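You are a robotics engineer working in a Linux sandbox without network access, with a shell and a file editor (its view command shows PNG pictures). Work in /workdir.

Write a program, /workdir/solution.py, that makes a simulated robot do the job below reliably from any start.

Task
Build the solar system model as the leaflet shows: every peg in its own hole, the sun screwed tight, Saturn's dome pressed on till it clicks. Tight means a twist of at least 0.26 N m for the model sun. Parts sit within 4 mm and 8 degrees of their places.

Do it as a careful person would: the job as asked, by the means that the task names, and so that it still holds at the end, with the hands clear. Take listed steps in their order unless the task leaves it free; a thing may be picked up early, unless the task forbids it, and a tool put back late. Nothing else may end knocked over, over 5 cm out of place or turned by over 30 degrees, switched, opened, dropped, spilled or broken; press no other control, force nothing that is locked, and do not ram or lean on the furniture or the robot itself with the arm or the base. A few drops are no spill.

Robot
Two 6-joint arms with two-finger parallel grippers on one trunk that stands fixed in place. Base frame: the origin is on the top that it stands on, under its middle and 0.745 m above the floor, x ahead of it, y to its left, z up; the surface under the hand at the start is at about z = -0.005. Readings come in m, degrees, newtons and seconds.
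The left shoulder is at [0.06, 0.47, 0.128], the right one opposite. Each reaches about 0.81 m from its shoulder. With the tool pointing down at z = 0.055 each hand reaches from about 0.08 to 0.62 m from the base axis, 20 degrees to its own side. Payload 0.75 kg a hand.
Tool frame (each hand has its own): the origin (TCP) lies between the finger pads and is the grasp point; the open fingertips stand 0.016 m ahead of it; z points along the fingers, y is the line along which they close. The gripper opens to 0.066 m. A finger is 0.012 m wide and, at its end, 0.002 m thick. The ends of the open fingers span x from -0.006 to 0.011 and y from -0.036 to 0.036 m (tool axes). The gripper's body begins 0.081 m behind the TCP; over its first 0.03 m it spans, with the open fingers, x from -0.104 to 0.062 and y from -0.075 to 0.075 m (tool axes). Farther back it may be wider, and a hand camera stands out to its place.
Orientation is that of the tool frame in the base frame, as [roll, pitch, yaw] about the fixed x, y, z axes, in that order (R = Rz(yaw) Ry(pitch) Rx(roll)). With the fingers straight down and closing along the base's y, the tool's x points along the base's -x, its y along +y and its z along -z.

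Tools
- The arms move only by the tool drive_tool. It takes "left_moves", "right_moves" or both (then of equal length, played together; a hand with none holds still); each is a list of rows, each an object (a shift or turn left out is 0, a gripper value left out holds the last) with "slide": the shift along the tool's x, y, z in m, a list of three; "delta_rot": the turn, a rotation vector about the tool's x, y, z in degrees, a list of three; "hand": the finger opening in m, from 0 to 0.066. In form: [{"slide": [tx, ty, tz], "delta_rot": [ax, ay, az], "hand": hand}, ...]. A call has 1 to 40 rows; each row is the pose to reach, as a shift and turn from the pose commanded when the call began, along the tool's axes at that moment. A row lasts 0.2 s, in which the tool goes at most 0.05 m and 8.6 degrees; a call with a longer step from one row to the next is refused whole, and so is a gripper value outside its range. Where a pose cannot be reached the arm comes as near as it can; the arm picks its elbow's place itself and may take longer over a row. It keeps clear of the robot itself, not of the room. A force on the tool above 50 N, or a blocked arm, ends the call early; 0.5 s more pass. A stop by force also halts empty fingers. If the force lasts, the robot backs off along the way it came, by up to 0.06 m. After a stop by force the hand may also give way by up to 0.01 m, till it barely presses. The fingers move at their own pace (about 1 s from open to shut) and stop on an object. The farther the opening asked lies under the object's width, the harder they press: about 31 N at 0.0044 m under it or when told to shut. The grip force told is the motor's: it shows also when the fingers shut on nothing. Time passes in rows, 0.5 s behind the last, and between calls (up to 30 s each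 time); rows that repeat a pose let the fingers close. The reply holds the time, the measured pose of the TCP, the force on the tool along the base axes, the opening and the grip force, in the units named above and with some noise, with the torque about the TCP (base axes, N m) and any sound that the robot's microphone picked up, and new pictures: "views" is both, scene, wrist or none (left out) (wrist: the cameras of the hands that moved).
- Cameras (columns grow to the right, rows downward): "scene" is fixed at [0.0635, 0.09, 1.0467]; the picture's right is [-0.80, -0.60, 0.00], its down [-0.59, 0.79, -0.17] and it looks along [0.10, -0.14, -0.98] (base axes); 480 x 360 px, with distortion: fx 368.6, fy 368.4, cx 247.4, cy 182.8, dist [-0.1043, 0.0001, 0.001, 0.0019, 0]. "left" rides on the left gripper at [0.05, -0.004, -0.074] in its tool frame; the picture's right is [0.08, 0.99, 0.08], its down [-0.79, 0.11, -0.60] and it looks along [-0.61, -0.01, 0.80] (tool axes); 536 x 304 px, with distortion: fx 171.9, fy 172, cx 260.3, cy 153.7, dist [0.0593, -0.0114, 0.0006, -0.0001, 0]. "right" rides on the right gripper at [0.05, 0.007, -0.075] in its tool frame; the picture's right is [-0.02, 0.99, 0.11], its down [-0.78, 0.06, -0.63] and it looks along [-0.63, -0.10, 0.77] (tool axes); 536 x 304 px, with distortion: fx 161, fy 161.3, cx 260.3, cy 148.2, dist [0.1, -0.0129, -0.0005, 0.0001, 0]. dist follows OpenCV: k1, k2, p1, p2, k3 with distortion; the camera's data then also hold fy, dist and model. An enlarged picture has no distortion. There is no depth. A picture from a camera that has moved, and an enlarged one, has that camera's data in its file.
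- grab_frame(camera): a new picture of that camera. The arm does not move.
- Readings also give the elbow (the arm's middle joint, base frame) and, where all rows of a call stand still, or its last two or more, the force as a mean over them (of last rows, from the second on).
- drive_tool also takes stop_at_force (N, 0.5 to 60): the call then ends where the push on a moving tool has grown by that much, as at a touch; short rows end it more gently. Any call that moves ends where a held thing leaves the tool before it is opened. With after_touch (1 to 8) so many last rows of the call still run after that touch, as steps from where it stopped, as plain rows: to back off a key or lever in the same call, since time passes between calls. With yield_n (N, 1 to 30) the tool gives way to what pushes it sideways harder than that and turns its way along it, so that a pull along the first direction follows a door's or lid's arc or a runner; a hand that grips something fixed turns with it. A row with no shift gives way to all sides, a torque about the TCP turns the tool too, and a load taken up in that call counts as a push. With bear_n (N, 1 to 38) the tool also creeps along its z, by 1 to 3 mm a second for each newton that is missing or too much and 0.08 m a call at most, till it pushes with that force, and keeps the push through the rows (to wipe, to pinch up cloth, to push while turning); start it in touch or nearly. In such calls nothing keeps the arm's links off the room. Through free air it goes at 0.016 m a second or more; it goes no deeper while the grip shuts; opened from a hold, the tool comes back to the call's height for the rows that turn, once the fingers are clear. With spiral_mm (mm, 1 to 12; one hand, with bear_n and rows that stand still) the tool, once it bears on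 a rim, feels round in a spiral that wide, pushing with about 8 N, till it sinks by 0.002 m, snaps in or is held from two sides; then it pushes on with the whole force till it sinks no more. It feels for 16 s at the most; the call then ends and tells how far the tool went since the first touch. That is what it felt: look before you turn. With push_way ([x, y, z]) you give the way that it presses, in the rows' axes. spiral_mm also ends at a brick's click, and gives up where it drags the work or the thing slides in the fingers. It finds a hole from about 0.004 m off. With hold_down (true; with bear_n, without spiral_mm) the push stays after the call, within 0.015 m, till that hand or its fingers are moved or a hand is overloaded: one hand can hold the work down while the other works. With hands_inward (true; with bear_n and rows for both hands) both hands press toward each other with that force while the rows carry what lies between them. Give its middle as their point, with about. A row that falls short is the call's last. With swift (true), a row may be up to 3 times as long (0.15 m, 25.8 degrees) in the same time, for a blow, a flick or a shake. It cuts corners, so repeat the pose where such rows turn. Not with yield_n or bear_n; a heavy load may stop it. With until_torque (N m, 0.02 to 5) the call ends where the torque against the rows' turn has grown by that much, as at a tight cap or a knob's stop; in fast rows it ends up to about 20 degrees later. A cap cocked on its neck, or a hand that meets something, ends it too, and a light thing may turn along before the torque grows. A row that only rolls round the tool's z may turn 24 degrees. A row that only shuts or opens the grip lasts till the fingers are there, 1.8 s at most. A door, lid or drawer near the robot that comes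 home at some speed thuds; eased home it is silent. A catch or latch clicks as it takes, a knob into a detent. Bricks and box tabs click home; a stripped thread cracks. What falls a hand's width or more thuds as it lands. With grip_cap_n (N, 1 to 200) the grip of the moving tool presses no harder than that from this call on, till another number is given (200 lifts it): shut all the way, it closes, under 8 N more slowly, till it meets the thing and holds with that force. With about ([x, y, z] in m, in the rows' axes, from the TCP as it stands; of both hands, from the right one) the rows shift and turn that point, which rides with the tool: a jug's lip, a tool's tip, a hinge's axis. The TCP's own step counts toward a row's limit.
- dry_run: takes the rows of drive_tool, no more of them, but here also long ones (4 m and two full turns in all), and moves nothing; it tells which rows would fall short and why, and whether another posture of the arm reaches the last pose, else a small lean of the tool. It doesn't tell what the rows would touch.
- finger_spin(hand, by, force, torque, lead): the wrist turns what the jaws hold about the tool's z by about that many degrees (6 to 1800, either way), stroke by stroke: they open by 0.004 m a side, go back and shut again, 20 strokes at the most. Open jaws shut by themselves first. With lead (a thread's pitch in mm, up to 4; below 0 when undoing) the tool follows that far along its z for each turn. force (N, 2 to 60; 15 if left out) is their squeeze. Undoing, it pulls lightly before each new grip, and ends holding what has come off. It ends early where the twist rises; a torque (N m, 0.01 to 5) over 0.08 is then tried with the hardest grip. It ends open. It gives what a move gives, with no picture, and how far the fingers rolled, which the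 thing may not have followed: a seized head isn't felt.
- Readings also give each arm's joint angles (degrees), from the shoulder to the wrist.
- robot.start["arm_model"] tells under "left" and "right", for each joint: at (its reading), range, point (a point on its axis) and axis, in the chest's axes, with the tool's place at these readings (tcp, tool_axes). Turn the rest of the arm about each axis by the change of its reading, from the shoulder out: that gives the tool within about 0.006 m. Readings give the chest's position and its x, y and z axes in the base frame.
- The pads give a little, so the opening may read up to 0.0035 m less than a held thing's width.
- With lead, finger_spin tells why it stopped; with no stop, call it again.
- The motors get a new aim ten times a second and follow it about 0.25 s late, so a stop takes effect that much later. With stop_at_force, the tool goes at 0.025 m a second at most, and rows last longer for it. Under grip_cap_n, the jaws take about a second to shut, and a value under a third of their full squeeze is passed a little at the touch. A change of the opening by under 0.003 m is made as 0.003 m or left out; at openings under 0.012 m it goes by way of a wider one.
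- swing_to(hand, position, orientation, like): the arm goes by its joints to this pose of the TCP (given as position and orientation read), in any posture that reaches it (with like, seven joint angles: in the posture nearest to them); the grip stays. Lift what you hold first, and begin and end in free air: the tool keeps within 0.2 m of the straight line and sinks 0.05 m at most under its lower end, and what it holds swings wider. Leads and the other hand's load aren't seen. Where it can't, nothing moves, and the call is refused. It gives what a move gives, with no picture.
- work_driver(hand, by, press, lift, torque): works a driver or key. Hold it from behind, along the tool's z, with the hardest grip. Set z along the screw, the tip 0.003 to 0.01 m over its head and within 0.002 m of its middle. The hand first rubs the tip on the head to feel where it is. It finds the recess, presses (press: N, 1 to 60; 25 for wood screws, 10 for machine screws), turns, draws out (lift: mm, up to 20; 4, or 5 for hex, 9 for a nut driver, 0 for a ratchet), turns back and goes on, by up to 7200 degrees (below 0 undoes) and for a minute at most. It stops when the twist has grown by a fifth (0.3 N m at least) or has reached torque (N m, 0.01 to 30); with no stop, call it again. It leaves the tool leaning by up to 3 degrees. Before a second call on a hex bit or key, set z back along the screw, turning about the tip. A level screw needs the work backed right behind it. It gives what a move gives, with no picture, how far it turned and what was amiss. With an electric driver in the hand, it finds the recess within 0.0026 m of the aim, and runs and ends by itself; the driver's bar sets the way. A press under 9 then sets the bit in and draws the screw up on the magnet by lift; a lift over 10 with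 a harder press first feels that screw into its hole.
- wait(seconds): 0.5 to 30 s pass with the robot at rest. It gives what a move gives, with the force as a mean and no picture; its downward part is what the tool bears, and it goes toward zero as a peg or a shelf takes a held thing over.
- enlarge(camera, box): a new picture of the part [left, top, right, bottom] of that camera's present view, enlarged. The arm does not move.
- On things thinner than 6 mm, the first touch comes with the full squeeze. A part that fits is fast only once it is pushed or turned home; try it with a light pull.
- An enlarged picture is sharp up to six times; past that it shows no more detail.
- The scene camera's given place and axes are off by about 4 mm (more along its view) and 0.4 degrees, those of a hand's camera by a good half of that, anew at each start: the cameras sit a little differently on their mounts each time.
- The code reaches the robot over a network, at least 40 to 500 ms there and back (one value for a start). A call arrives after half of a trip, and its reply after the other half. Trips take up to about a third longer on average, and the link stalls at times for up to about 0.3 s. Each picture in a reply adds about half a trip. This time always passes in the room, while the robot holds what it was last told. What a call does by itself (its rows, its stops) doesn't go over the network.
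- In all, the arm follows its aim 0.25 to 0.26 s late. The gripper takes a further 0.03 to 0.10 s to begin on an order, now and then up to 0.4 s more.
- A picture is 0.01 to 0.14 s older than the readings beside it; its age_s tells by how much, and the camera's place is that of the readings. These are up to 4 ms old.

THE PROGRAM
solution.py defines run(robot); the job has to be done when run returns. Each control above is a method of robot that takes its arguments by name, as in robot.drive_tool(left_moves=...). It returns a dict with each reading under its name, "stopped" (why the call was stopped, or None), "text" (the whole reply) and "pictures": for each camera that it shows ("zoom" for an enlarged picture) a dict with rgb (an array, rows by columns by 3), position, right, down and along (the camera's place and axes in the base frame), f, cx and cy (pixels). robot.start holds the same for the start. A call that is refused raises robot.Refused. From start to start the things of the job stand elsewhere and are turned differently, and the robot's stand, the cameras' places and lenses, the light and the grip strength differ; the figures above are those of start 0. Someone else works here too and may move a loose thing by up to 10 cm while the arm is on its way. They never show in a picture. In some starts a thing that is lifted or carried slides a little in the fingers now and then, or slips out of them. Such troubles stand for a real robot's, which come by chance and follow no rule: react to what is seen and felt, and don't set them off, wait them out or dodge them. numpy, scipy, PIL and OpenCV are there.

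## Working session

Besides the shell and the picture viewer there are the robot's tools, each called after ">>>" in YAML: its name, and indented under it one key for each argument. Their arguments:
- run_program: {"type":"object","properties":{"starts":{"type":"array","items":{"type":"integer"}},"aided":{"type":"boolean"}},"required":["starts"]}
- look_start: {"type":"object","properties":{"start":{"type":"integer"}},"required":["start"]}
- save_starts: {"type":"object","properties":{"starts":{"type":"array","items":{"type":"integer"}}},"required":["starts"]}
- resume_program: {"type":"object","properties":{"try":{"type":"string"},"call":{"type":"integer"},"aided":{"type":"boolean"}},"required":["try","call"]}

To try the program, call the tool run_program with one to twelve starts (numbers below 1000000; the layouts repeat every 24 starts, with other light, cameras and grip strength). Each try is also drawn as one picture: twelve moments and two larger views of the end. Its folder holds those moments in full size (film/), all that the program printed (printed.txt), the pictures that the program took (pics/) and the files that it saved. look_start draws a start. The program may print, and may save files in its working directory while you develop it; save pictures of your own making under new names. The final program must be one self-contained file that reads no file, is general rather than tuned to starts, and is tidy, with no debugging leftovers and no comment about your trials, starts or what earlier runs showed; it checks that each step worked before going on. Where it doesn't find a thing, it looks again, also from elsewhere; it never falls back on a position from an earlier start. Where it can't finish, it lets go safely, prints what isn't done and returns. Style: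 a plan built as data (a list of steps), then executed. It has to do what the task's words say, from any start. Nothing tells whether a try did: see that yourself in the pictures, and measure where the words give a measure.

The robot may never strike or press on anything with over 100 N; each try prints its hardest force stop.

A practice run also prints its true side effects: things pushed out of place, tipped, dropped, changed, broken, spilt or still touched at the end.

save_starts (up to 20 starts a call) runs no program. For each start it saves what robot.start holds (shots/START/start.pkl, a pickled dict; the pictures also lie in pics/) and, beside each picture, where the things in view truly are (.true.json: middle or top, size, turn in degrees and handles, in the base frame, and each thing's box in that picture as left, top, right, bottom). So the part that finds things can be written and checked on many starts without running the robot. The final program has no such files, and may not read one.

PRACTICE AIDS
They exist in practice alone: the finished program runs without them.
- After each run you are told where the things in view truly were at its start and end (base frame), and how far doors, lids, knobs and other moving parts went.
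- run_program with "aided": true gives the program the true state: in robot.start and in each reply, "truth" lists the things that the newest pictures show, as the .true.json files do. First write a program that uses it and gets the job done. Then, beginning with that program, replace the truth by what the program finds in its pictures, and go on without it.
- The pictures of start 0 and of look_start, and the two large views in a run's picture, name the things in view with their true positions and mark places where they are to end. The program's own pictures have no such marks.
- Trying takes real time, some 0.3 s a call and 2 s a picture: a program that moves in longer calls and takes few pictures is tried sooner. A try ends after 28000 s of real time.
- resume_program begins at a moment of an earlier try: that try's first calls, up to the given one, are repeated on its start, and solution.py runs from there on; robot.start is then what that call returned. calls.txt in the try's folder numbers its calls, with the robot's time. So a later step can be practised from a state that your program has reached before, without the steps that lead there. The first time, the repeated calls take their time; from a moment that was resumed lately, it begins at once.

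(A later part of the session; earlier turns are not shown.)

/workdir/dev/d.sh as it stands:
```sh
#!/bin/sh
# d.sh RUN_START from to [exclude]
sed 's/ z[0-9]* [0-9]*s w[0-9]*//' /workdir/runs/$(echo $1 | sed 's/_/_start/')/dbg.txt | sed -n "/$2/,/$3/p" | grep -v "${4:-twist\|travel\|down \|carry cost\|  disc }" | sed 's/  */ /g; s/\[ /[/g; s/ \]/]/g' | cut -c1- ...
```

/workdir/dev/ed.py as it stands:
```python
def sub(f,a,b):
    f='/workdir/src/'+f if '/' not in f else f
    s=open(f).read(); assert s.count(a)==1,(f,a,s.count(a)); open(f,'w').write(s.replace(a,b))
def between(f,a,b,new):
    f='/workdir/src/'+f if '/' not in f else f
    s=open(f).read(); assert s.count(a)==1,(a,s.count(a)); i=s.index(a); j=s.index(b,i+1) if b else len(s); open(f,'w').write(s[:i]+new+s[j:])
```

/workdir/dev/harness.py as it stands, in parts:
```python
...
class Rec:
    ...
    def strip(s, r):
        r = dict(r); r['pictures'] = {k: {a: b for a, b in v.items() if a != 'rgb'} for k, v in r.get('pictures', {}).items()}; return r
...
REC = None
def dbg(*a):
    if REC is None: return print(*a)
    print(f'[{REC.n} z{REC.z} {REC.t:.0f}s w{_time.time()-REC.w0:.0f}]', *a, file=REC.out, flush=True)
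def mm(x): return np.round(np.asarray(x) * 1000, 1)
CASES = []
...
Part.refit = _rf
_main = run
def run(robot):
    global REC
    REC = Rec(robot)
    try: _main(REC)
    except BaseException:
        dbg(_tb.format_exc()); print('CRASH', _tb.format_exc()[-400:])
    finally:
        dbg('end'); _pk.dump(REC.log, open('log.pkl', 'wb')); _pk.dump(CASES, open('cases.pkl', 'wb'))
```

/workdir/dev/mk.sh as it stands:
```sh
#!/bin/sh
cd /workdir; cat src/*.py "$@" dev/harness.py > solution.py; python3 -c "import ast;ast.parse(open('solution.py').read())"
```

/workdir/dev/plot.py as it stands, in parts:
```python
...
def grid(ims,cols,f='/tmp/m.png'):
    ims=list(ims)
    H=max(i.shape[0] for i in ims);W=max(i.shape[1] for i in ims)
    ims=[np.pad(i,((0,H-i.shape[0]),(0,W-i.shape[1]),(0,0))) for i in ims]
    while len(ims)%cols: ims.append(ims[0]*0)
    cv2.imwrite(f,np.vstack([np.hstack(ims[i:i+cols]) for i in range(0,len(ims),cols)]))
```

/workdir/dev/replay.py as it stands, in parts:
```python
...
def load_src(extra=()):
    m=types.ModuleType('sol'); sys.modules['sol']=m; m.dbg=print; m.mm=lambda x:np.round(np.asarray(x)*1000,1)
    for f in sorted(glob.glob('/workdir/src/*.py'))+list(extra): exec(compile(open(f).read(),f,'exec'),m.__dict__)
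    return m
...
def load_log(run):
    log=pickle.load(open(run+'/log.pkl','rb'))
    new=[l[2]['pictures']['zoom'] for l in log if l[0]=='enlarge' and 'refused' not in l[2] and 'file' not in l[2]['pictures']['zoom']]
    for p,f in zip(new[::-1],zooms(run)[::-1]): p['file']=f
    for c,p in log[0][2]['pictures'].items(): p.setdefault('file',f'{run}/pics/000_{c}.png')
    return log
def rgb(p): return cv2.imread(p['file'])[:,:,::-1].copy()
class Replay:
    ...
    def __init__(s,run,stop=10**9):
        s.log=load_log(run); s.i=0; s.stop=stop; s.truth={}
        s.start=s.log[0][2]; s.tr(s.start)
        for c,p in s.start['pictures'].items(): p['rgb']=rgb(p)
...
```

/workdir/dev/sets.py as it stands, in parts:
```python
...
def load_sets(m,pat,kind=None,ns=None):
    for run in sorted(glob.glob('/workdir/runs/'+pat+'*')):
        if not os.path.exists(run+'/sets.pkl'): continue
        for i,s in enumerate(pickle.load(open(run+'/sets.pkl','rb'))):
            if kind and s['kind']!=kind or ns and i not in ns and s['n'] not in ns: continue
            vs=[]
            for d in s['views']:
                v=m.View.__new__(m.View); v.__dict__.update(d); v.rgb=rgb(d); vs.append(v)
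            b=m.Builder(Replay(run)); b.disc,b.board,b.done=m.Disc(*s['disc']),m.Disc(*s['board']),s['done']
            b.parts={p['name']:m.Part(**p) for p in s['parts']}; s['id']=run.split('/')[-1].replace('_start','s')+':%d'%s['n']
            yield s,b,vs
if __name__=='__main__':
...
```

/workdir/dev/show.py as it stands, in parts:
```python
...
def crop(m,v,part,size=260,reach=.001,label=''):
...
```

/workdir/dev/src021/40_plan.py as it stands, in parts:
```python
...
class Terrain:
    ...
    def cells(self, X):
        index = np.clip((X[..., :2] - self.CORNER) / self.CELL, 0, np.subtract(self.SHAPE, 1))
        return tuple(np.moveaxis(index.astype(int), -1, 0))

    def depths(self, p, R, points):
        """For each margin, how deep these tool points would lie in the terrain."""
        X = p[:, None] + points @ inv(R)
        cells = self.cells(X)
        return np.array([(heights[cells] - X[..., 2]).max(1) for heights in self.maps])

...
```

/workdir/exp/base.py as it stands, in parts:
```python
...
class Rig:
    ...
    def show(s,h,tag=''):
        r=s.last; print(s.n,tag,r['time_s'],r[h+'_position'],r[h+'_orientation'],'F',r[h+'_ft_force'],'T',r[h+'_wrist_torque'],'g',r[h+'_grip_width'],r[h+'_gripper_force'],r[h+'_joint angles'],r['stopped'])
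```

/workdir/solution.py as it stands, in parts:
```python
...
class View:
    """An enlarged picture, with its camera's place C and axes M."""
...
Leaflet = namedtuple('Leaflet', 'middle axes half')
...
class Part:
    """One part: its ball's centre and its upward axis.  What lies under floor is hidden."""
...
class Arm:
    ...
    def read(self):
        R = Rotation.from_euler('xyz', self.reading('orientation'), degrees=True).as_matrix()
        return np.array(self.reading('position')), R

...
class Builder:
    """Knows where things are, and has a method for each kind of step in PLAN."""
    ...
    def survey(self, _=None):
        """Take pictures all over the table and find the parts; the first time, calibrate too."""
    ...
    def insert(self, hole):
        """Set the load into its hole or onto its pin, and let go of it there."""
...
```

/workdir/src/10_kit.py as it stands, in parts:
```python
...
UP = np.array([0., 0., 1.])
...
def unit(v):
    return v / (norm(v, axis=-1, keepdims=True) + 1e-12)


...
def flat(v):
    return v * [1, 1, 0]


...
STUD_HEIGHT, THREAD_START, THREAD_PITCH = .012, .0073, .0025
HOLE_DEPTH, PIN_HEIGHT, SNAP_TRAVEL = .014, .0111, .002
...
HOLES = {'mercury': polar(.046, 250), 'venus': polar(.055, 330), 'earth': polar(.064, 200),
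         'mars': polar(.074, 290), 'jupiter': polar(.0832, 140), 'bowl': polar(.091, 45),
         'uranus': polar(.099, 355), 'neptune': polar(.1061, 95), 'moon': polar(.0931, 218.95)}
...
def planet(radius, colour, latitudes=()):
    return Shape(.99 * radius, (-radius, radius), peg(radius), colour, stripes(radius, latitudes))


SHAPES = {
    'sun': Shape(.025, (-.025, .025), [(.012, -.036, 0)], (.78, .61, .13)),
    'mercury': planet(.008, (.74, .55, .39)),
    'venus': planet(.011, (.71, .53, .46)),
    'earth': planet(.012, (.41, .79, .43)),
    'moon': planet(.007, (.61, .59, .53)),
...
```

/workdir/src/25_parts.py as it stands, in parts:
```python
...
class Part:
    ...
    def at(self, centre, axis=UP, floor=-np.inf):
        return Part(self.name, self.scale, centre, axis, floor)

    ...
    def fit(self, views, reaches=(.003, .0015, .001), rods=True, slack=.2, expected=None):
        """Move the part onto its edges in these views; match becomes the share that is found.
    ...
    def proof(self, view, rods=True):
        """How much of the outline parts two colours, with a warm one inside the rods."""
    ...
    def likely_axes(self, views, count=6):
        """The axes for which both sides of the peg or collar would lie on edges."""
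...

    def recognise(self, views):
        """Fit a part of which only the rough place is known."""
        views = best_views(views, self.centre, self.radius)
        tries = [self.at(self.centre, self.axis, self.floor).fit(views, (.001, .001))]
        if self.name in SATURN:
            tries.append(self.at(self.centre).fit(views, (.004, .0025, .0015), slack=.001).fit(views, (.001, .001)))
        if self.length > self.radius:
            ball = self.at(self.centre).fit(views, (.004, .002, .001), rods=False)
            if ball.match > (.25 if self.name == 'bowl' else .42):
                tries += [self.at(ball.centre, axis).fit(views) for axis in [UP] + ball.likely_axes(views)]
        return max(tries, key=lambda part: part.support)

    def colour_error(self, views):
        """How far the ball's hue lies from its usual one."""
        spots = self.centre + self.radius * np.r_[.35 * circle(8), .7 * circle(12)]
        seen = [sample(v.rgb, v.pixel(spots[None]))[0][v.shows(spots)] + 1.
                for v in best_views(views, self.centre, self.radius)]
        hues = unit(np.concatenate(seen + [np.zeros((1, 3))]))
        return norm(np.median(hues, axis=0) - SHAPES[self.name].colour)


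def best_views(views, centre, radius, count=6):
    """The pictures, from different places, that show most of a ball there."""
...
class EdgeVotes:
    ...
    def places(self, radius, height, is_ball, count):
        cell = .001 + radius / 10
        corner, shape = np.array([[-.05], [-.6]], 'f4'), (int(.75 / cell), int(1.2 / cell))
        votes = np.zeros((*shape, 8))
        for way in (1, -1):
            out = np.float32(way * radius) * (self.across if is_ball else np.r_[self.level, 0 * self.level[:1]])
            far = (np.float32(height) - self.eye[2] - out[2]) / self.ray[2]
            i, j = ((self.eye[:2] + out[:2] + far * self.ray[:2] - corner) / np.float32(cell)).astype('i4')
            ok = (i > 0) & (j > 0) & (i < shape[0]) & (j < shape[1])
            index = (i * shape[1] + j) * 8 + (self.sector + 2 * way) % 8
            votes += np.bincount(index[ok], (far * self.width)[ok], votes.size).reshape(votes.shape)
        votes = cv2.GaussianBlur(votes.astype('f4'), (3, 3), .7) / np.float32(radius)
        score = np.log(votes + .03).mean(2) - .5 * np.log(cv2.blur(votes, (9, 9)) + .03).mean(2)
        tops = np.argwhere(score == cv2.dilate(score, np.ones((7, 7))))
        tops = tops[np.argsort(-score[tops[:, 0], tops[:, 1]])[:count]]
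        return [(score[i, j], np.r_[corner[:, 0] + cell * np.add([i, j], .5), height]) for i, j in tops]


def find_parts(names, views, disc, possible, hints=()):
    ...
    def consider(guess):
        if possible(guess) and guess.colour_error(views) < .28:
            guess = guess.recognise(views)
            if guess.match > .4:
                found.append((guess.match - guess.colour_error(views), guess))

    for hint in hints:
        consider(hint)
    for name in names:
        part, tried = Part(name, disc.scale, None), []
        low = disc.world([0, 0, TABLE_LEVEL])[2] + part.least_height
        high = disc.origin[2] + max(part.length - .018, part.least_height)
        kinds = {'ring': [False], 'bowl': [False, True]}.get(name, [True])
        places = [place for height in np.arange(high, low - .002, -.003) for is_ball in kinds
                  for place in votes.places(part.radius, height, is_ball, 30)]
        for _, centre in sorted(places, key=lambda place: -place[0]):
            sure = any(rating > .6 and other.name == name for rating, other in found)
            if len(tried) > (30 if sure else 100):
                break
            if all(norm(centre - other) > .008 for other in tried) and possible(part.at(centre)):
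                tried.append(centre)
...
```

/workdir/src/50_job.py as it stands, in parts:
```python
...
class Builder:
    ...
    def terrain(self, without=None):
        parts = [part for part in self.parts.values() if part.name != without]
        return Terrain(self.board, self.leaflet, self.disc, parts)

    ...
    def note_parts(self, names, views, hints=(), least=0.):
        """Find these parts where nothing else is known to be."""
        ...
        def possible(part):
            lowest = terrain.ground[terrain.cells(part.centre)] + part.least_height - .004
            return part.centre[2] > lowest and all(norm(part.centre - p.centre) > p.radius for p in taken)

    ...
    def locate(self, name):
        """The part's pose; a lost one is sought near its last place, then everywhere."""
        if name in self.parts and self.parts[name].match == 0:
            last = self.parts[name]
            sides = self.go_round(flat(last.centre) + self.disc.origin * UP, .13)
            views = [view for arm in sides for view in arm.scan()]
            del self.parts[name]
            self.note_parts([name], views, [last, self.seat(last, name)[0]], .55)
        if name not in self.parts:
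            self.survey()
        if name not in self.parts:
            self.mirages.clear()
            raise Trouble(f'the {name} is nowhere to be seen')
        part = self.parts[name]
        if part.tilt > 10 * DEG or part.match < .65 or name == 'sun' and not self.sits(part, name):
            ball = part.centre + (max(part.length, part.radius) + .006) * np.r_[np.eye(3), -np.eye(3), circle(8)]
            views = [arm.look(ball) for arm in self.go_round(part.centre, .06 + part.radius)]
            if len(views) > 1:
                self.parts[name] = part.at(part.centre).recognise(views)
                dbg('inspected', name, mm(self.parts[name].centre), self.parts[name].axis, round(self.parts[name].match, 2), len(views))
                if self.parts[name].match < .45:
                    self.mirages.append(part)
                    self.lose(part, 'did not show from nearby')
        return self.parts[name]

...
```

View /tmp/m.png

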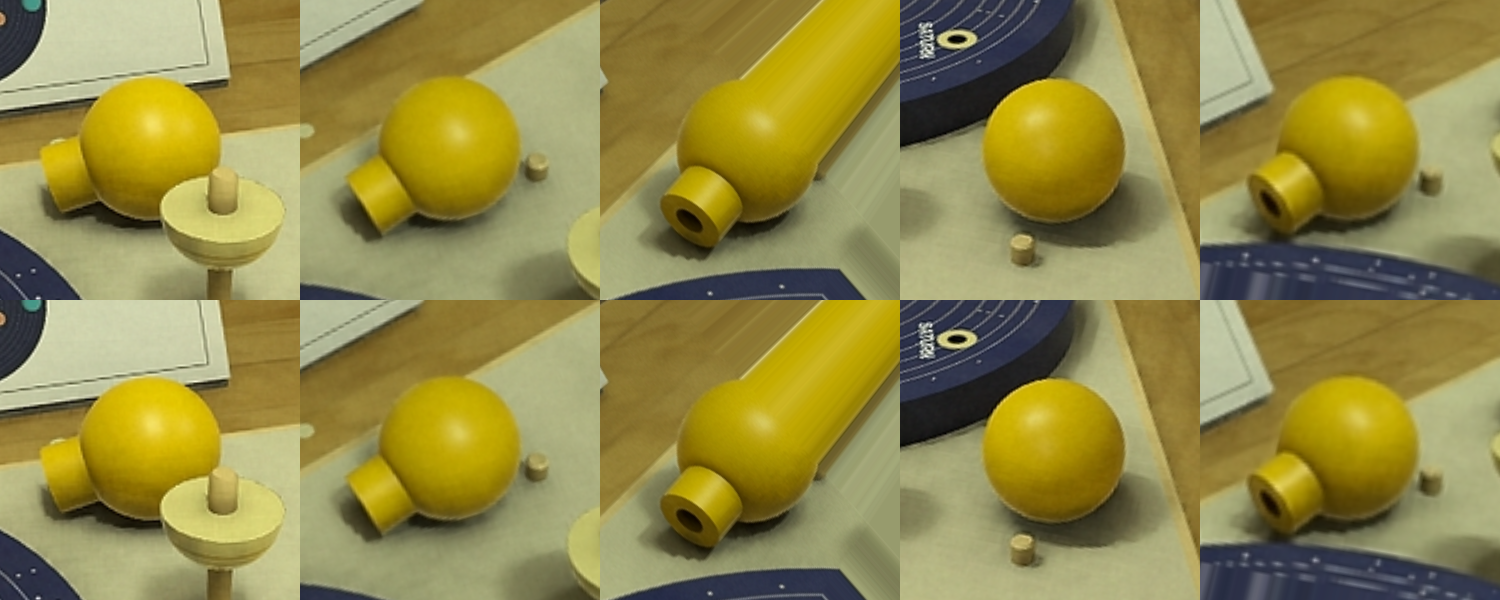

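```bash
cd /workdir && export OMP_NUM_THREADS=1; cat > /tmp/e2.py <<'E'
from ed import *
f='dev/harness.py'
sub(f,"_main = run\n",'''SETS = []
_vi = View.__init__
def _init(s, pic, arm): _vi(s, pic, arm); s.n = REC.n if REC else 0
View.__init__ = _init
def _state(b, kind, views, **k):
    d = lambda x: (x.origin, x.yaw, x.scale)
    pp = lambda p: dict(name=p.name, scale=p.scale, centre=p.centre, axis=p.axis, floor=p.floor)
    pv = lambda v: dict(n=v.n, f=v.f, middle=v.middle, size=v.size, C=v.C, M=v.M, opening=v.opening, tool=v.tool)
    SETS.append(dict(kind=kind, n=REC.n if REC else 0, views=[pv(v) for v in views], disc=d(b.disc), board=d(b.board), parts=[pp(p) for p in b.parts.values()],
                     done=list(b.done), leaflet=tuple(b.leaflet), errors=[a.error for a in b.arms], **k))
_note, _recognise, _see_disc, _choose = Builder.note_parts, Part.recognise, Builder.see_disc, Builder.choose_move
def _n(b, names, views, *a, **k): _state(b, 'note', views, names=names); return _note(b, names, views, *a, **k)
def _r(p, views, *a, **k):
    f = _sys._getframe(1)
    if f.f_code.co_name in ('locate', 'inspect'): _state(f.f_locals['self'], 'inspect', views, names=[p.name])
    return _recognise(p, views, *a, **k)
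def _s(b, near):
    x = _see_disc(b, near); f = _sys._getframe(1)
    if f.f_code.co_name == 'review': _state(b, 'review', f.f_locals['views'])
    return x
def _c(b, part): _state(b, 'move', [], names=[part.name]); return _choose(b, part)
Builder.note_parts, Part.recognise, Builder.see_disc, Builder.choose_move = _n, _r, _s, _c
_main = run
''')
sub(f,"_pk.dump(CASES, open('cases.pkl', 'wb'))","_pk.dump(CASES, open('cases.pkl', 'wb')); _pk.dump(SETS, open('sets.pkl', 'wb'))")
f='dev/sets.py'
sub(f,"        for i,s in enumerate(pickle","        log=load_log(run)\n        for i,s in enumerate(pickle")
sub(f,"v.rgb=rgb(d); vs","v.rgb=rgb(d if 'file' in d else log[d['n']][2]['pictures']['zoom']); vs")
sub(f,"            yield s,b,vs","""            if 'leaflet' in s:
                b.leaflet=m.Leaflet(*s['leaflet'])
                for a,e in zip(b.arms,s['errors']): a.error=e
            yield s,b,vs""")
E
PYTHONPATH=dev python3 /tmp/e2.py; cat /tmp/s91.txt
cat > dev/sets2.py <<'E'
# builds sets.pkl for a run without redoing the detection: calibration by replay, the rest from dbg.txt
import sys,os,re; sys.path.insert(0,'/workdir/dev')
from replay import *
def build(run):
    m=types.ModuleType('old'); exec(open(run+'/solution.py').read(),m.__dict__); m.dbg=lambda *a:None; r=Replay(run); out=[]
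    vi=m.View.__init__
    def init(s,pic,arm): vi(s,pic,arm); s.file=pic['file']
    m.View.__init__=init
    pv=lambda v:dict(file=v.file,f=v.f,middle=v.middle,size=v.size,C=v.C,M=v.M,opening=v.opening,tool=v.tool)
    d=lambda x:(x.origin,x.yaw,x.scale)
    def state(b,kind,views,n,parts=[],**k): out.append(dict(kind=kind,n=n,views=[pv(v) for v in views],disc=d(b.disc),board=d(b.board),parts=parts,done=[],leaflet=tuple(b.leaflet),errors=[a.error for a in b.arms],**k))
    m.Builder.note_parts=lambda b,names,views:state(b,'note',views,r.i,names=names)
    b=m.Builder(r); b.survey(); arms={a.side:a for a in b.arms}
    def last(n,k):
        ns=[i for i in range(n+1) if r.log[i][0]=='enlarge'][-k:]
        return [m.View(dict(r.log[i][2]['pictures']['zoom'],rgb=rgb(r.log[i][2]['pictures']['zoom'])),arms[r.log[i][1]['camera']]) for i in ns]
    for l in open(run+'/dbg.txt'):
        g=re.match(r'\[(\d+) .*\] inspected (\w+) \[(.*)\] \[(.*)\] [\d.]+ (\d)',l)
        if g: state(b,'inspect',last(int(g[1]),int(g[5])),int(g[1]),[dict(name=g[2],scale=b.disc.scale,centre=np.array(g[3].split(),float)/1000,axis=np.array(g[4].split(),float))],names=[g[2]])
        g=re.match(r'\[(\d+) .*\] found( \w+\[[^]]*\] t\d+ m[\d.]+)?$',l)
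        if g: state(b,'near',last(int(g[1]),28),int(g[1]),names=[g[2] and g[2].split('[')[0].strip()])
    pickle.dump(out,open(run+'/sets.pkl','wb')); print(run,[(o['kind'],o['n'],o['names'][0]) for o in out],flush=True)
for a in sys.argv[1:]:
    for run in sorted(glob.glob('/workdir/runs/'+a+'*')): build(run)
E
pkill -f dev/sets.py; (python3 dev/sets2.py 021_start7 021_start9 > /tmp/a.txt 2>&1 &); python3 dev/sets2.py 021_start8; sleep 20; cat /tmp/a.txt
```

```text
Trouble: the sun slipped out of the fingers
Trouble: the sun is nowhere to be seen
Trouble: the sun is nowhere to be seen
Trouble: the sun is nowhere to be seen
Trouble: the sun is nowhere to be seen
Not done: fit sun, screw sun, fit venus, fit mercury, fit mars, fit moon, fit earth, fit neptune, fit uranus, fit jupiter, fit bowl, fit ring, fit dome, click dome, review model
/workdir/runs/021_start91 [('note', 189), ('note', 266), ('note', 433), ('note', 599), ('note', 765), ('note', 931)] 931 932
/workdir/runs/021_start84 [('note', 189, 'sun'), ('inspect', 194, 'sun'), ('near', 255, 'sun'), ('inspect', 264, 'sun'), ('inspect', 439, 'venus'), ('inspect', 739, 'bowl')]
/workdir/runs/021_start85 [('note', 189, 'sun'), ('inspect', 197, 'sun')]
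/workdir/runs/021_start86 [('note', 189, 'sun'), ('inspect', 196, 'sun')]
/workdir/runs/021_start88 [('note', 189, 'sun'), ('inspect', 197, 'sun')]
/workdir/runs/021_start89 [('note', 189, 'sun'), ('inspect', 194, 'sun'), ('near', 637, 'jupiter'), ('inspect', 646, 'jupiter')]
/workdir/runs/021_start78 [('note', 189, 'sun'), ('inspect', 198, 'sun')]
/workdir/runs/021_start79 [('note', 189, 'sun'), ('inspect', 197, 'sun'), ('inspect', 407, 'venus'), ('near', 670, 'bowl'), ('inspect', 681, 'bowl')]
/workdir/runs/021_start90 [('note', 189, 'sun'), ('inspect', 194, 'sun')]
/workdir/runs/021_start91 [('note', 189, 'sun'), ('inspect', 197, 'sun'), ('near', 266, 'sun')]
/workdir/runs/021_start92 [('note', 189, 'sun'), ('inspect', 194, 'sun'), ('inspect', 650, 'earth'), ('near', 683, 'earth'), ('inspect', 751, 'earth'), ('near', 921, 'bowl'), ('near', 953, 'ring')]
/workdir/runs/021_start94 [('note', 189, 'sun'), ('inspect', 198, 'sun'), ('near', 319, 'sun'), ('inspect', 328, 'sun')]
```

```bash
cd /workdir && export OMP_NUM_THREADS=1; cat > exp/rec1.py <<'E'
import sys,time; sys.path.insert(0,'/workdir/dev')
from sets import *; import show,plot
m=load_src(); ims=[]
for s,b,vs in load_sets(m,sys.argv[1],'inspect'):
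    p=b.parts[s['names'][0]]; views=m.best_views(vs,p.centre,p.radius)
    ball=p.at(p.centre).fit(views,(.004,.002,.001),rods=False)
    tries=[p.at(ball.centre,a).fit(views) for a in [m.UP]+ball.likely_axes(views)]
    seen=[]
    for t in sorted(tries,key=lambda t:-t.support):
        if all(t.axis@o.axis<.99 for o in seen): seen.append(t)
    print(s['id'],p.name,len(views),*[f'| t{t.tilt/m.DEG:.0f} m{t.match:.2f} s{t.support:.0f} p{sum(max(0,t.proof(v)) for v in views):.0f}' for t in seen[:4]])
    if s['id'] in sys.argv[2:]: ims+=[show.crop(m,v,t,size=300,reach=.0007,label=s['id']) for t in seen[:2] for v in views]
ims and plot.grid(ims,4)
E
python3 exp/rec1.py 021 021s84:194 021s92:751
```

```text
021s78:198 sun 4 | t53 m0.95 s138 p169 | t0 m0.91 s83 p111 | t55 m0.70 s63 p114 | t64 m0.69 s62 p97
021s79:197 sun 4 | t0 m0.90 s80 p131 | t62 m0.68 s56 p123 | t72 m0.66 s53 p126 | t59 m0.67 s51 p129
021s79:407 venus 4 | t15 m0.69 s51 p122 | t2 m0.69 s44 p119 | t26 m0.64 s42 p71 | t83 m0.51 s2 p0
021s79:681 bowl 4 | t74 m0.77 s162 p344 | t119 m0.33 s-80 p61 | t49 m0.36 s-87 p115 | t3 m0.29 s-102 p52
021s84:194 sun 2 | t6 m0.82 s39 p41 | t84 m0.66 s26 p35 | t93 m0.66 s25 p33 | t84 m0.65 s24 p30
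021s84:264 sun 4 | t73 m0.96 s154 p227 | t0 m0.91 s83 p125 | t48 m0.75 s69 p128 | t63 m0.68 s58 p120
021s84:439 venus 4 | t81 m0.82 s123 p215 | t66 m0.69 s72 p169 | t42 m0.69 s64 p140 | t1 m0.76 s64 p106
021s84:739 bowl 2 | t0 m0.70 s62 p135 | t101 m0.29 s-66 p1 | t100 m0.24 s-74 p0 | t24 m0.26 s-78 p0
021s85:197 sun 4 | t73 m0.95 s148 p234 | t0 m0.88 s76 p131 | t97 m0.68 s64 p147 | t95 m0.63 s46 p131
021s86:196 sun 2 | t73 m0.89 s75 p135 | t81 m0.66 s35 p73 | t46 m0.67 s29 p75 | t2 m0.70 s24 p62
021s88:197 sun 4 | t73 m0.95 s148 p238 | t0 m0.88 s76 p138 | t83 m0.66 s53 p137 | t95 m0.66 s53 p144
021s89:194 sun 2 | t0 m0.89 s52 p93 | t32 m0.68 s31 p70 | t77 m0.61 s21 p58 | t102 m0.59 s18 p54
021s89:646 jupiter 4 | t70 m0.85 s292 p529 | t48 m0.40 s-78 p103 | t4 m0.38 s-92 p113 | t21 m0.38 s-92 p86
021s90:194 sun 2 | t72 m0.86 s66 p116 | t2 m0.75 s32 p64 | t57 m0.67 s26 p62 | t86 m0.61 s20 p63
021s91:197 sun 4 | t54 m0.95 s137 p221 | t0 m0.93 s86 p144 | t71 m0.65 s48 p134 | t63 m0.65 s47 p131
021s92:194 sun 2 | t4 m0.89 s41 p76 | t109 m0.53 s6 p61 | t101 m0.53 s6 p60 | t142 m0.52 s5 p59
021s92:650 earth 4 | t15 m0.25 s-64 p0 | t4 m0.21 s-64 p0 | t12 m0.22 s-70 p0 | t25 m0.25 s-70 p0
021s92:751 earth 4 | t1 m0.68 s50 p84 | t75 m0.55 s20 p33 | t73 m0.55 s20 p31 | t61 m0.51 s4 p59
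021s94:198 sun 4 | t0 m0.95 s90 p151 | t48 m0.77 s79 p154 | t46 m0.78 s78 p141 | t43 m0.78 s75 p140
021s94:328 sun 4 | t0 m0.94 s88 p131 | t42 m0.82 s81 p127 | t47 m0.78 s81 p139 | t59 m0.74 s77 p123
021s95:198 sun 4 | t73 m0.94 s144 p238 | t0 m0.89 s78 p130 | t75 m0.66 s50 p118 | t58 m0.66 s49 p127
```

View /tmp/m.png

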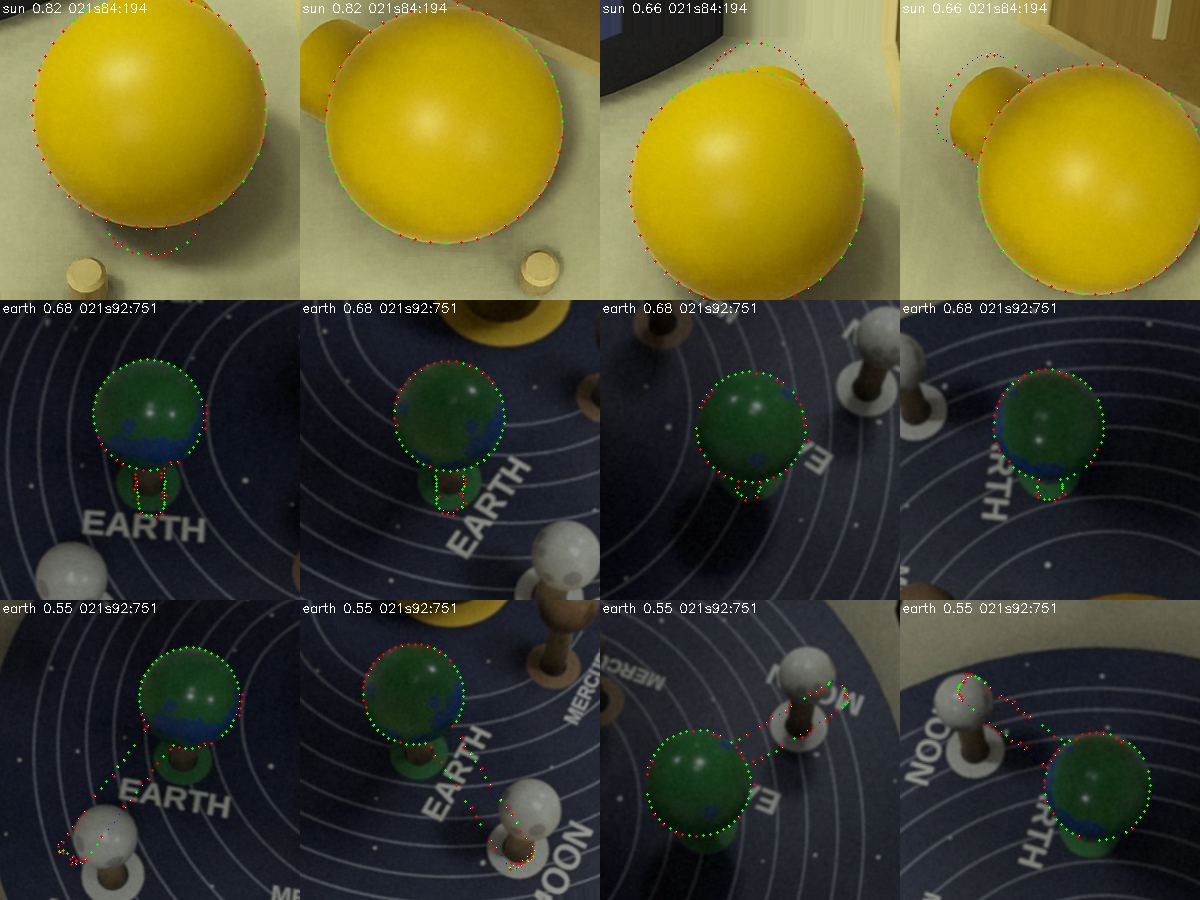

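```bash
cd /workdir && export OMP_NUM_THREADS=1; cat > /tmp/e3.py <<'E'
from ed import *
f='src/25_parts.py'
sub(f,'''    def recognise(self, views):
''','''    def recognise(self, views, possible):
''')
sub(f,"""                tries += [self.at(ball.centre, axis).fit(views) for axis in [UP] + ball.likely_axes(views)]
        return max(tries, key=lambda part: part.support)
""","""                axes = ball.likely_axes(views)
                axes += [unit(unit(flat(axis)) * np.tan(self.lying_tilt) + UP) for axis in axes[:2]]
                tries += [self.at(ball.centre, axis).fit(views) for axis in axes + [UP, self.axis]]
        return max(tries, key=lambda part: (possible(part), part.support))
""")
sub(f,"guess = guess.recognise(views)","guess = guess.recognise(views, possible)")
sub(f,"""        high = disc.origin[2] + max(part.length - .018, part.least_height)
""","""        high = disc.origin[2] + max(part.length + (STUD_HEIGHT if hints else -.018), part.least_height)
""")
f='src/40_plan.py'
sub(f,'''    def depths(self''','''    def allows(self, part):
        """Whether the part could lie like this without being sunk in the ground."""
        centre, foot = (X[2] - self.ground[self.cells(X)] + .004 for X in (part.centre, part.foot))
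        return centre > part.least_height and foot > -HOLE_DEPTH * (part.name in HOLES)

    def depths(self''')
f='src/50_job.py'
sub(f,"""            lowest = terrain.ground[terrain.cells(part.centre)] + part.least_height - .004
            return part.centre[2] > lowest and all(""","""            return terrain.allows(part) and all(""")
sub(f,"part.at(part.centre).recognise(views)","part.recognise(views, self.terrain().allows)")
E
PYTHONPATH=dev python3 /tmp/e3.py; cat > exp/rec2.py <<'E'
import sys,time; sys.path.insert(0,'/workdir/dev')
from sets import *; import show,plot
m=load_src()
for a in sys.argv[1:]:
  pat,*ns=a.split(':')
  for s,b,vs in load_sets(m,pat,None,list(map(int,ns))):
    t0=time.time(); n=s['names'][0]
    if s['kind']=='inspect':
        p=b.parts[n]; q=p.at(p.centre).recognise(vs,b.terrain().allows); print(s['id'],n,f'was t{p.tilt/m.DEG:.0f} now t{q.tilt/m.DEG:.0f} m{q.match:.2f}')
    elif s['kind']=='near' or s['kind']=='note' and len(s['names'])==1:
        print(s['id'],end=' '); b.parts.pop(n,None); b.note_parts([n],vs,[m.Part(n,b.disc.scale,b.disc.origin+.04*m.UP)]); print('   ',round(time.time()-t0))
    elif ns:
        print(s['id'],end=' '); b.note_parts(s['names'],vs); print('   ',round(time.time()-t0))
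E
(python3 exp/rec2.py 021_start92:189 > /tmp/a.txt 2>&1; cat exp/det6.py; python3 exp/det6.py 021_start92 189 earth 220 -277 41 >> /tmp/a.txt 2>&1; python3 exp/look.py 021_start92,189,220,-277,41) & python3 exp/rec2.py 021; wait; cat /tmp/a.txt | cut -c1-500
```

```text
import sys,time; sys.path.insert(0,'/workdir/dev')
from sets import *; import show,plot
m=load_src(); pat,n,name=sys.argv[1:4]; c=np.array(list(map(float,sys.argv[4:7])))/1000
for s,b,vs in load_sets(m,pat,None,[int(n)]):
    p=m.Part(name,b.disc.scale,c); q=p.recognise(vs); print(q.match,m.mm(q.centre),q.tilt/m.DEG,q.colour_error(vs)); disc=b.disc
    votes=m.EdgeVotes(vs); low = disc.world([0, 0, m.TABLE_LEVEL])[2] + min(p.radius, p.length); high = disc.origin[2] + max(p.length - .018, min(p.radius, p.length))
    pl=sorted([x for h in np.arange(high,low-.002,-.003) for x in votes.places(p.radius,h,name not in('ring','bowl'),30)],key=lambda x:-x[0]); tried=[]
    for sc,x in pl:
        new=all(np.linalg.norm(x-t)>.008 for t in tried)
        if new: tried.append(x)
        if np.linalg.norm(x-q.centre)<.012: print(len(tried),new,round(sc,2),m.mm(x-q.centre),round(p.at(x).colour_error(vs),2),round(p.at(x).recognise(vs).match,2))
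    print(low,high,len(tried)); plot.grid([show.crop(m,v,q) for v in m.best_views(vs,q.centre,q.radius)],6)
021s78:198 sun was t53 now t53 m0.95
021s79:197 sun was t53 now t62 m0.68
021s79:407 venus was t15 now t15 m0.69
021s79:670 found
    10
021s79:681 bowl was t74 now t74 m0.77
021s84:194 sun was t2 now t73 m0.80
021s84:255 found sun[140, -160, 19] t72 m0.95
    1
021s84:264 sun was t73 now t73 m0.96
021s84:439 venus was t81 now t81 m0.82
021s84:739 bowl was t0 now t0 m0.70
021s85:197 sun was t73 now t73 m0.95
021s86:196 sun was t73 now t73 m0.89
021s88:197 sun was t73 now t73 m0.95
021s89:194 sun was t0 now t0 m0.89
021s89:637 found jupiter[358, 474, 14] t70 m0.90
    2
021s89:646 jupiter was t70 now t70 m0.85
021s90:194 sun was t72 now t72 m0.86
021s91:197 sun was t54 now t54 m0.95
021s91:266 found sun[281, -46, 58] t0 m0.92
    1
021s92:194 sun was t0 now t0 m0.88
021s92:650 earth was t1 now t1 m0.20
021s92:683 found earth[220, -277, 41] t2 m0.82
    2
021s92:751 earth was t1 now t1 m0.70
021s92:921 found bowl[413, -1, 54] t0 m0.55
    21
021s92:953 found ring[140, -159, -2] t0 m0.97
    2
021s94:198 sun was t0 now t0 m0.95
021s94:319 found sun[105, -166, 29] t0 m0.95
    2
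021s94:328 sun was t0 now t0 m0.94
021s95:198 sun was t73 now t73 m0.94
021s92:189 found jupiter[370, -90, 52] t0 m0.92 mercury[150, -134, 40] t0 m0.90 dome[420, -194, 20] t0 m0.86 ring[341, -191, 16] t0 m0.85 mars[481, 287, 46] t0 m0.87 neptune[489, 187, 49] t0 m0.86 moon[245, 309, 45] t0 m0.83 uranus[176, 156, 44] t0 m0.82 bowl[329, 345, 50] t0 m0.79 sun[434, -105, 37] t0 m0.76 venus[406, 387, 41] t0 m0.74
    38
Traceback (most recent call last):
  File "/workdir/exp/det6.py", line 5, in <module>
    p=m.Part(name,b.disc.scale,c); q=p.recognise(vs); print(q.match,m.mm(q.centre),q.tilt/m.DEG,q.colour_error(vs)); disc=b.disc
                                     ~~~~~~~~~~~^^^^
TypeError: Part.recognise() missing 1 required positional argument: 'possible'/workdir/src/25_parts.py:255: RuntimeWarning: invalid value encountered in log
  score = np.log(votes + .03).mean(2) - .5 * np.log(cv2.blur(votes, (9, 9)) + .03).mean(2)
```

View /tmp/m.png

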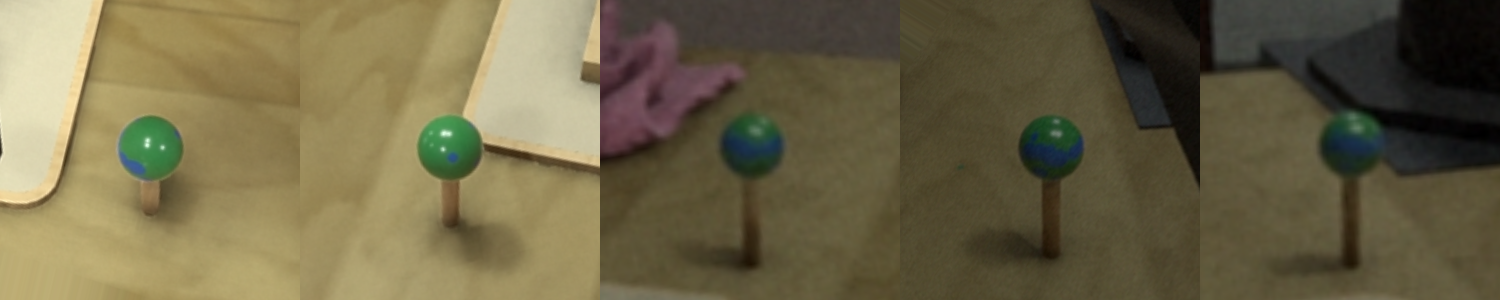

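```bash
cd /workdir && export OMP_NUM_THREADS=1; sed -i 's/recognise(vs)/recognise(vs,b.terrain().allows)/g' exp/det6.py exp/det5.py; python3 exp/det6.py 021_start92 189 earth 220 -277 41 | tail -20; W=170 sh dev/d.sh 021_79 "STEP fit bowl" "STEP fit ring" "down\|  disc" | head -20
```

```text
0.9085820895522388 [ 219.9 -277.    42. ] 0.3845447363098941 0.31256989633100446
1 True 1.42 [ 0.2 -0.4  0.2] 0.29 0.91
3 False 0.57 [ 2.3 -0.4 -2.8] 0.17 0.9
5 True 0.53 [ 6.5 -0.4 -8.8] 0.2 0.36
5 False 0.51 [ 4.4 -0.4 -5.8] 0.14 0.3
5 False 0.51 [-1.9 -0.4  3.2] 0.09 0.9
9 False 0.41 [-4.  -0.4  6.2] 0.03 0.3
0.009328828296301335 0.04818741187833561 217
[633] STEP fit bowl
[633] MOVE bowl to bowl right cost 0.4 direct 0.4 tilt 8 axis in tool [-0.1392 -0. -0.9903] [2. 0. 8.]
[633] travel [280. 450. 220.] level [112.1 220.] cost 0.112 leeway 31
[635] travel [314.8 -236.5 93.2] level [222.4 94.5] cost 0.094 leeway 30
[637] see bowl [1. -2.8 -2.4] foot [-4.4 3.8 -1.7] tilt 9.9 match 0.17
[637] TROUBLE the bowl is not where it was
[637] STEP fit bowl
[637] travel [312.5 -233. 149.4] level [98.9 149.4] cost 0.099 leeway 24
[646] travel [312.5 -233. 149.4] level [146.7 149.4] cost 0.102 leeway 24
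[654] travel [312.5 -233. 149.4] level [149.5 149.4] cost 0.1 leeway 45
[662] travel [312.5 -233. 149.4] level [148. 149.4] cost 0.102 leeway 36
[670] found bowl[363, -217, 17] t74 m0.71
[670] travel [363.1 -216.7 93.6] level [148.1 102.] cost 0.102 leeway 21
[674] travel [363.1 -216.7 93.6] level [93.9 93.6] cost 0.077 leeway 21
[676] travel [363.1 -216.7 93.6] level [95.9 95.9] cost 0.096 leeway 48
[679] travel [363.1 -216.7 93.6] level [93.7 93.6] cost 0.088 leeway 39
[681] inspected bowl [363.3 -216.6 16.4] [0.958 0.0761 0.2764] 0.77 4
[681] MOVE bowl to bowl right cost 8.1 direct 8.1 tilt 17 axis in tool [-0.8988 -0. -0.4384] [-1. 0. 12.]
[681] travel [372. -227.4 63.] level [91. 83.6] cost 0.084 leeway 40
[684] see bowl [0.4 -0.6 -0.4] foot [0.4 -0.6 -0.4] tilt 73.9 match 0.74
```

```bash
cd /workdir && export OMP_NUM_THREADS=1; cat > /tmp/e4.py <<'E'
from ed import *
f='src/25_parts.py'
sub('src/10_kit.py',"planet(.012, (.41, .79, .43))","planet(.012, [(.41, .79, .43), (.30, .70, .64)])")
sub(f,'''        """How far the ball's hue lies from its usual one."""''','''        """How far the ball's hue lies from its usual ones."""''')
sub(f,"return norm(np.median(hues, axis=0) - SHAPES[self.name].colour)","return norm(np.median(hues, axis=0) - SHAPES[self.name].colour, axis=-1).min()")
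sub(f,"ok = (i > 0) & (j > 0) &","ok = (far > 0) & (i > 0) & (j > 0) &")
E
PYTHONPATH=dev python3 /tmp/e4.py; python3 exp/det6.py 021_start79 670 bowl 363 -217 17 | tail -20; python3 exp/det6.py 021_start92 189 earth 220 -277 41 | head -2;  python3 exp/det6.py 021_start92 921 bowl 413 -2 55 | tail -20;  python3 exp/det6.py 021_start79 670 bowl 363 -217 17 >/dev/null
```

```text
0.7041522491349481 [ 363.  -216.7   17. ] 74.2707809699559 0.11901165771744031
10 True 0.05 [ 0.9 -1.3 -5. ] 0.12 0.71
12 False 0.01 [-1.8 -1.3  1. ] 0.13 0.71
12 False 0.01 [ 0.9  1.3 -8. ] 0.13 0.71
13 False -0.03 [ 0.9 -1.3 -2. ] 0.12 0.71
16 True -0.05 [-1.8 -1.3  4. ] 0.13 0.71
19 False -0.17 [-4.4 -1.3  7. ] 0.13 0.71
24 False -0.23 [-4.4 -1.3 10. ] 0.13 0.71
0.010220897054183078 0.05098164793013806 201
0.9085820895522388 [ 219.9 -277.    42. ] 0.3845447363098941 0.0982748537977441
1 True 1.42 [ 0.2 -0.4  0.2] 0.08 0.91
0.546916890080429 [412.7  -1.3  54.5] 0.380614458933933 0.03724765800774485
7 True 0.34 [ 1.5 -1.5 -3.6] 0.05 0.54
15 False -0.14 [ 1.5 -1.5 -6.6] 0.05 0.41
22 False -0.21 [ 1.5  8.8 -6.6] 0.04 0.25
0.013890867292120131 0.05096914297334708 228
```

View /tmp/m.png

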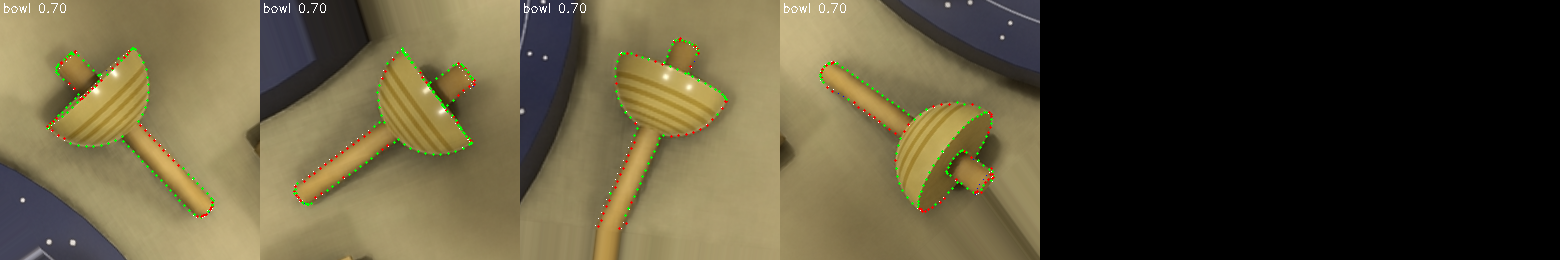

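```bash
cd /workdir && export OMP_NUM_THREADS=1; python3 exp/rec2.py 021_start79:670; cat exp/pl2.py; grep -h "MOVE" runs/021*/dbg.txt runs/019*/dbg.txt | awk '{print $6, $15}' | sort | awk '{a[$1]=a[$1]" "$2} END{for(k in a) print k, a[k]}'; grep -h -B1 "shut" runs/021*/dbg.txt runs/019*/dbg.txt | grep "down 0" | sed 's/.*down 0.0 //; s/\] \[/ /g; s/[][,]//g' | awk '{e=sqrt($1*$1+$2*$2+$3*$3); f=sqrt($4*$4+$5*$5+$6*$6); if (e>2.5||f>8) print}'
```

```text
021s79:670 found
    11
import sys,time; sys.path.insert(0,'/workdir/dev')
from sets import *
m=load_src(); m.dbg=lambda *a:print(*a) if a[0]=='MOVE' else None
for a in sys.argv[1:]:
  pat,n,name,*c=a.split(',')
  for s,b,vs in load_sets(m,pat,None,[int(n)]):
    b.leaflet=m.find_leaflet(vs,b.board)
    if c: b.parts[name]=m.Part(name,b.disc.scale,np.array(list(map(float,c)))/1000)
    else: b.note_parts([name],vs)
    if name in m.CARRIER:
        for k in ('bowl','ring')[:1+(name=='dome')]: b.parts[k]=b.seat(m.Part(k,b.disc.scale,None),k)[0]
    for k in range(3):
        t0=time.time()
        try: g,stop,hole=b.choose_move(b.parts[name])
        except m.Trouble as e: print(e); break
        print('   ',m.mm(stop.centre),stop.axis,round(time.time()-t0)); b.parts[name]=stop
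        if hole==name: break
mercury  16 16 16 16 16 16 16 16 16 16 16 20 20 20 20 24 24 8 8 8 8 8 8 8 8 8 8
venus  16 16 16 16 16 17 20 20 20 20 20 20 26 27 27 27 29 33 41 41 8 8 8
ring  16 16 16 16 16 16 16 24 24 8 8 8 8 8 8 8 8 8 8 8
uranus  16 16 16 16 16 16 16 16 16 16 16 24 24 24 32 32 32 32 8 8 8
mars  16 16 16 16 16 16 24 24 24 24 5 8 8 8 8 8 8 8 8 8 8 8 8
moon  0 15 8 8 8 8 8 8 8 8 8 8 8 8 8 8 8 8 8 8 8 8
sun  14 14 16 16 16 17 17 19 21 22 24 24 25 26 26 29 29 30 30 33 33 35 35 35 8 8 8 8
neptune  16 16 16 16 16 16 16 16 16 16 24 24 24 24 32 32 32 32 32 40 8
dome  0 0 0 0 0 0 0 0 0 0 0 15 16 16 8 8 8 8 8 8 8 8 8
bowl  16 16 16 16 16 16 16 16 17 24 32 32 8 8 8 8 8 8 8 8 8 8
earth  14 16 16 16 16 16 16 24 27 32 34 8 8 8 8 8 8 8 8 8 8
jupiter  16 16 16 16 16 21 24 24 32 40 8 8 8 8 8 8 8 8 8 8 8 8 8
 0.2  0.1 -0.8 -0.5 8.5 0.4 1 0 1 0 0 1
-0.8 -0.2 -0.6 -4.3 -8.7 1.0 1 0 0 0 0 1
 0.6 -1.7  1.8 0.1 -0.5 2.6 1 0 1 0 0 1
-0.3 -0.2  0.5 -1.4 -9.2 0.7 1 0 0 0 0 1
-2.   1.7  3.2 3.0 4.8 7.6 0 1 0 0 0 1
-0.4 -0.3 -0.3 -1.9 8.3 0.3 1 0 0 0 0 1
 0.3 -0.4  0.6 -3.5 10.6 0.3 1 0 0 0 0 1
-0.5  1.3 -0.8 -1.6 9.4 0.1 1 0 0 0 0 1
-0.9  0.4 -0.6 -4.7 9.0 0.6 1 0 0 0 0 1
-1.2  1.3  3.8 -2.7 -0.1 16.8 0 0 0 0 0 0
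 1.4 -1.8  3.  -1.2 1.0 2.4 1 0 1 0 0 1
-1.1  0.3  0.  -2.2 -9.1 1.2 1 0 0 0 0 1
-0.3  0.2 -0.1 -2.0 8.7 0.7 1 0 1 0 0 1
1.2 2.3 2.2 -1.1 -0.3 1.5 0 0 1 0 0 0
 1.1 -1.6  1.8 -1.6 1.6 1.0 0 0 1 0 0 1
0.1 0.3 0.  -3.0 -8.0 -0.2 1 0 0 0 0 1
-0.6 -2.3  1.5 -1.0 -0.4 1.6 0 0 1 0 0 1
-0.7 -1.3 -2.1 -3.8 -9.1 0.1 1 0 0 0 0 1
-1.1 -0.9  2.3 -0.2 0.9 2.5 1 0 1 0 0 1
 2.  -3.9 56.6 -1.0 0.8 2.7 0 0 0 0 0 1
-1.3  2.6 -2.4 -2.8 9.1 0.8 1 0 1 0 0 1
 2.4 -0.7 12.1 2.2 0.1 2.5 1 0 0 0 0 1
 0.4 -0.5 -1.5 -0.9 -8.0 0.7 1 0 1 0 0 1
```

```bash
cd /workdir && export OMP_NUM_THREADS=1; cat > exp/rec3.py <<'E'
import sys,time; sys.path.insert(0,'/workdir/dev')
from sets import *; import show,plot
m=load_src(); R=m.Part.recognise; k=[0]
def r(p,views,poss):
    q=R(p,views,poss); k[0]+=1
    if np.linalg.norm(p.centre-c)<.02: print(k[0],m.mm(p.centre-c),round(q.match,2),round(q.tilt/m.DEG),poss(q))
    return q
m.Part.recognise=r; c=np.array([.363,-.2167,.017])
for s,b,vs in load_sets(m,'021_start79',None,[670]):
    n='bowl'; b.note_parts([n],vs,[m.Part(n,b.disc.scale,b.disc.origin+.04*m.UP)]); print(k); k[0]=0;b.note_parts([n],vs); print(k)
E
python3 exp/rec3.py
```

```text
27 [-7.1 -4.  16. ] 0.24 1 True
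found
[75]
9 [-7.1 -4.  16. ] 0.24 1 True
found
[52]
```

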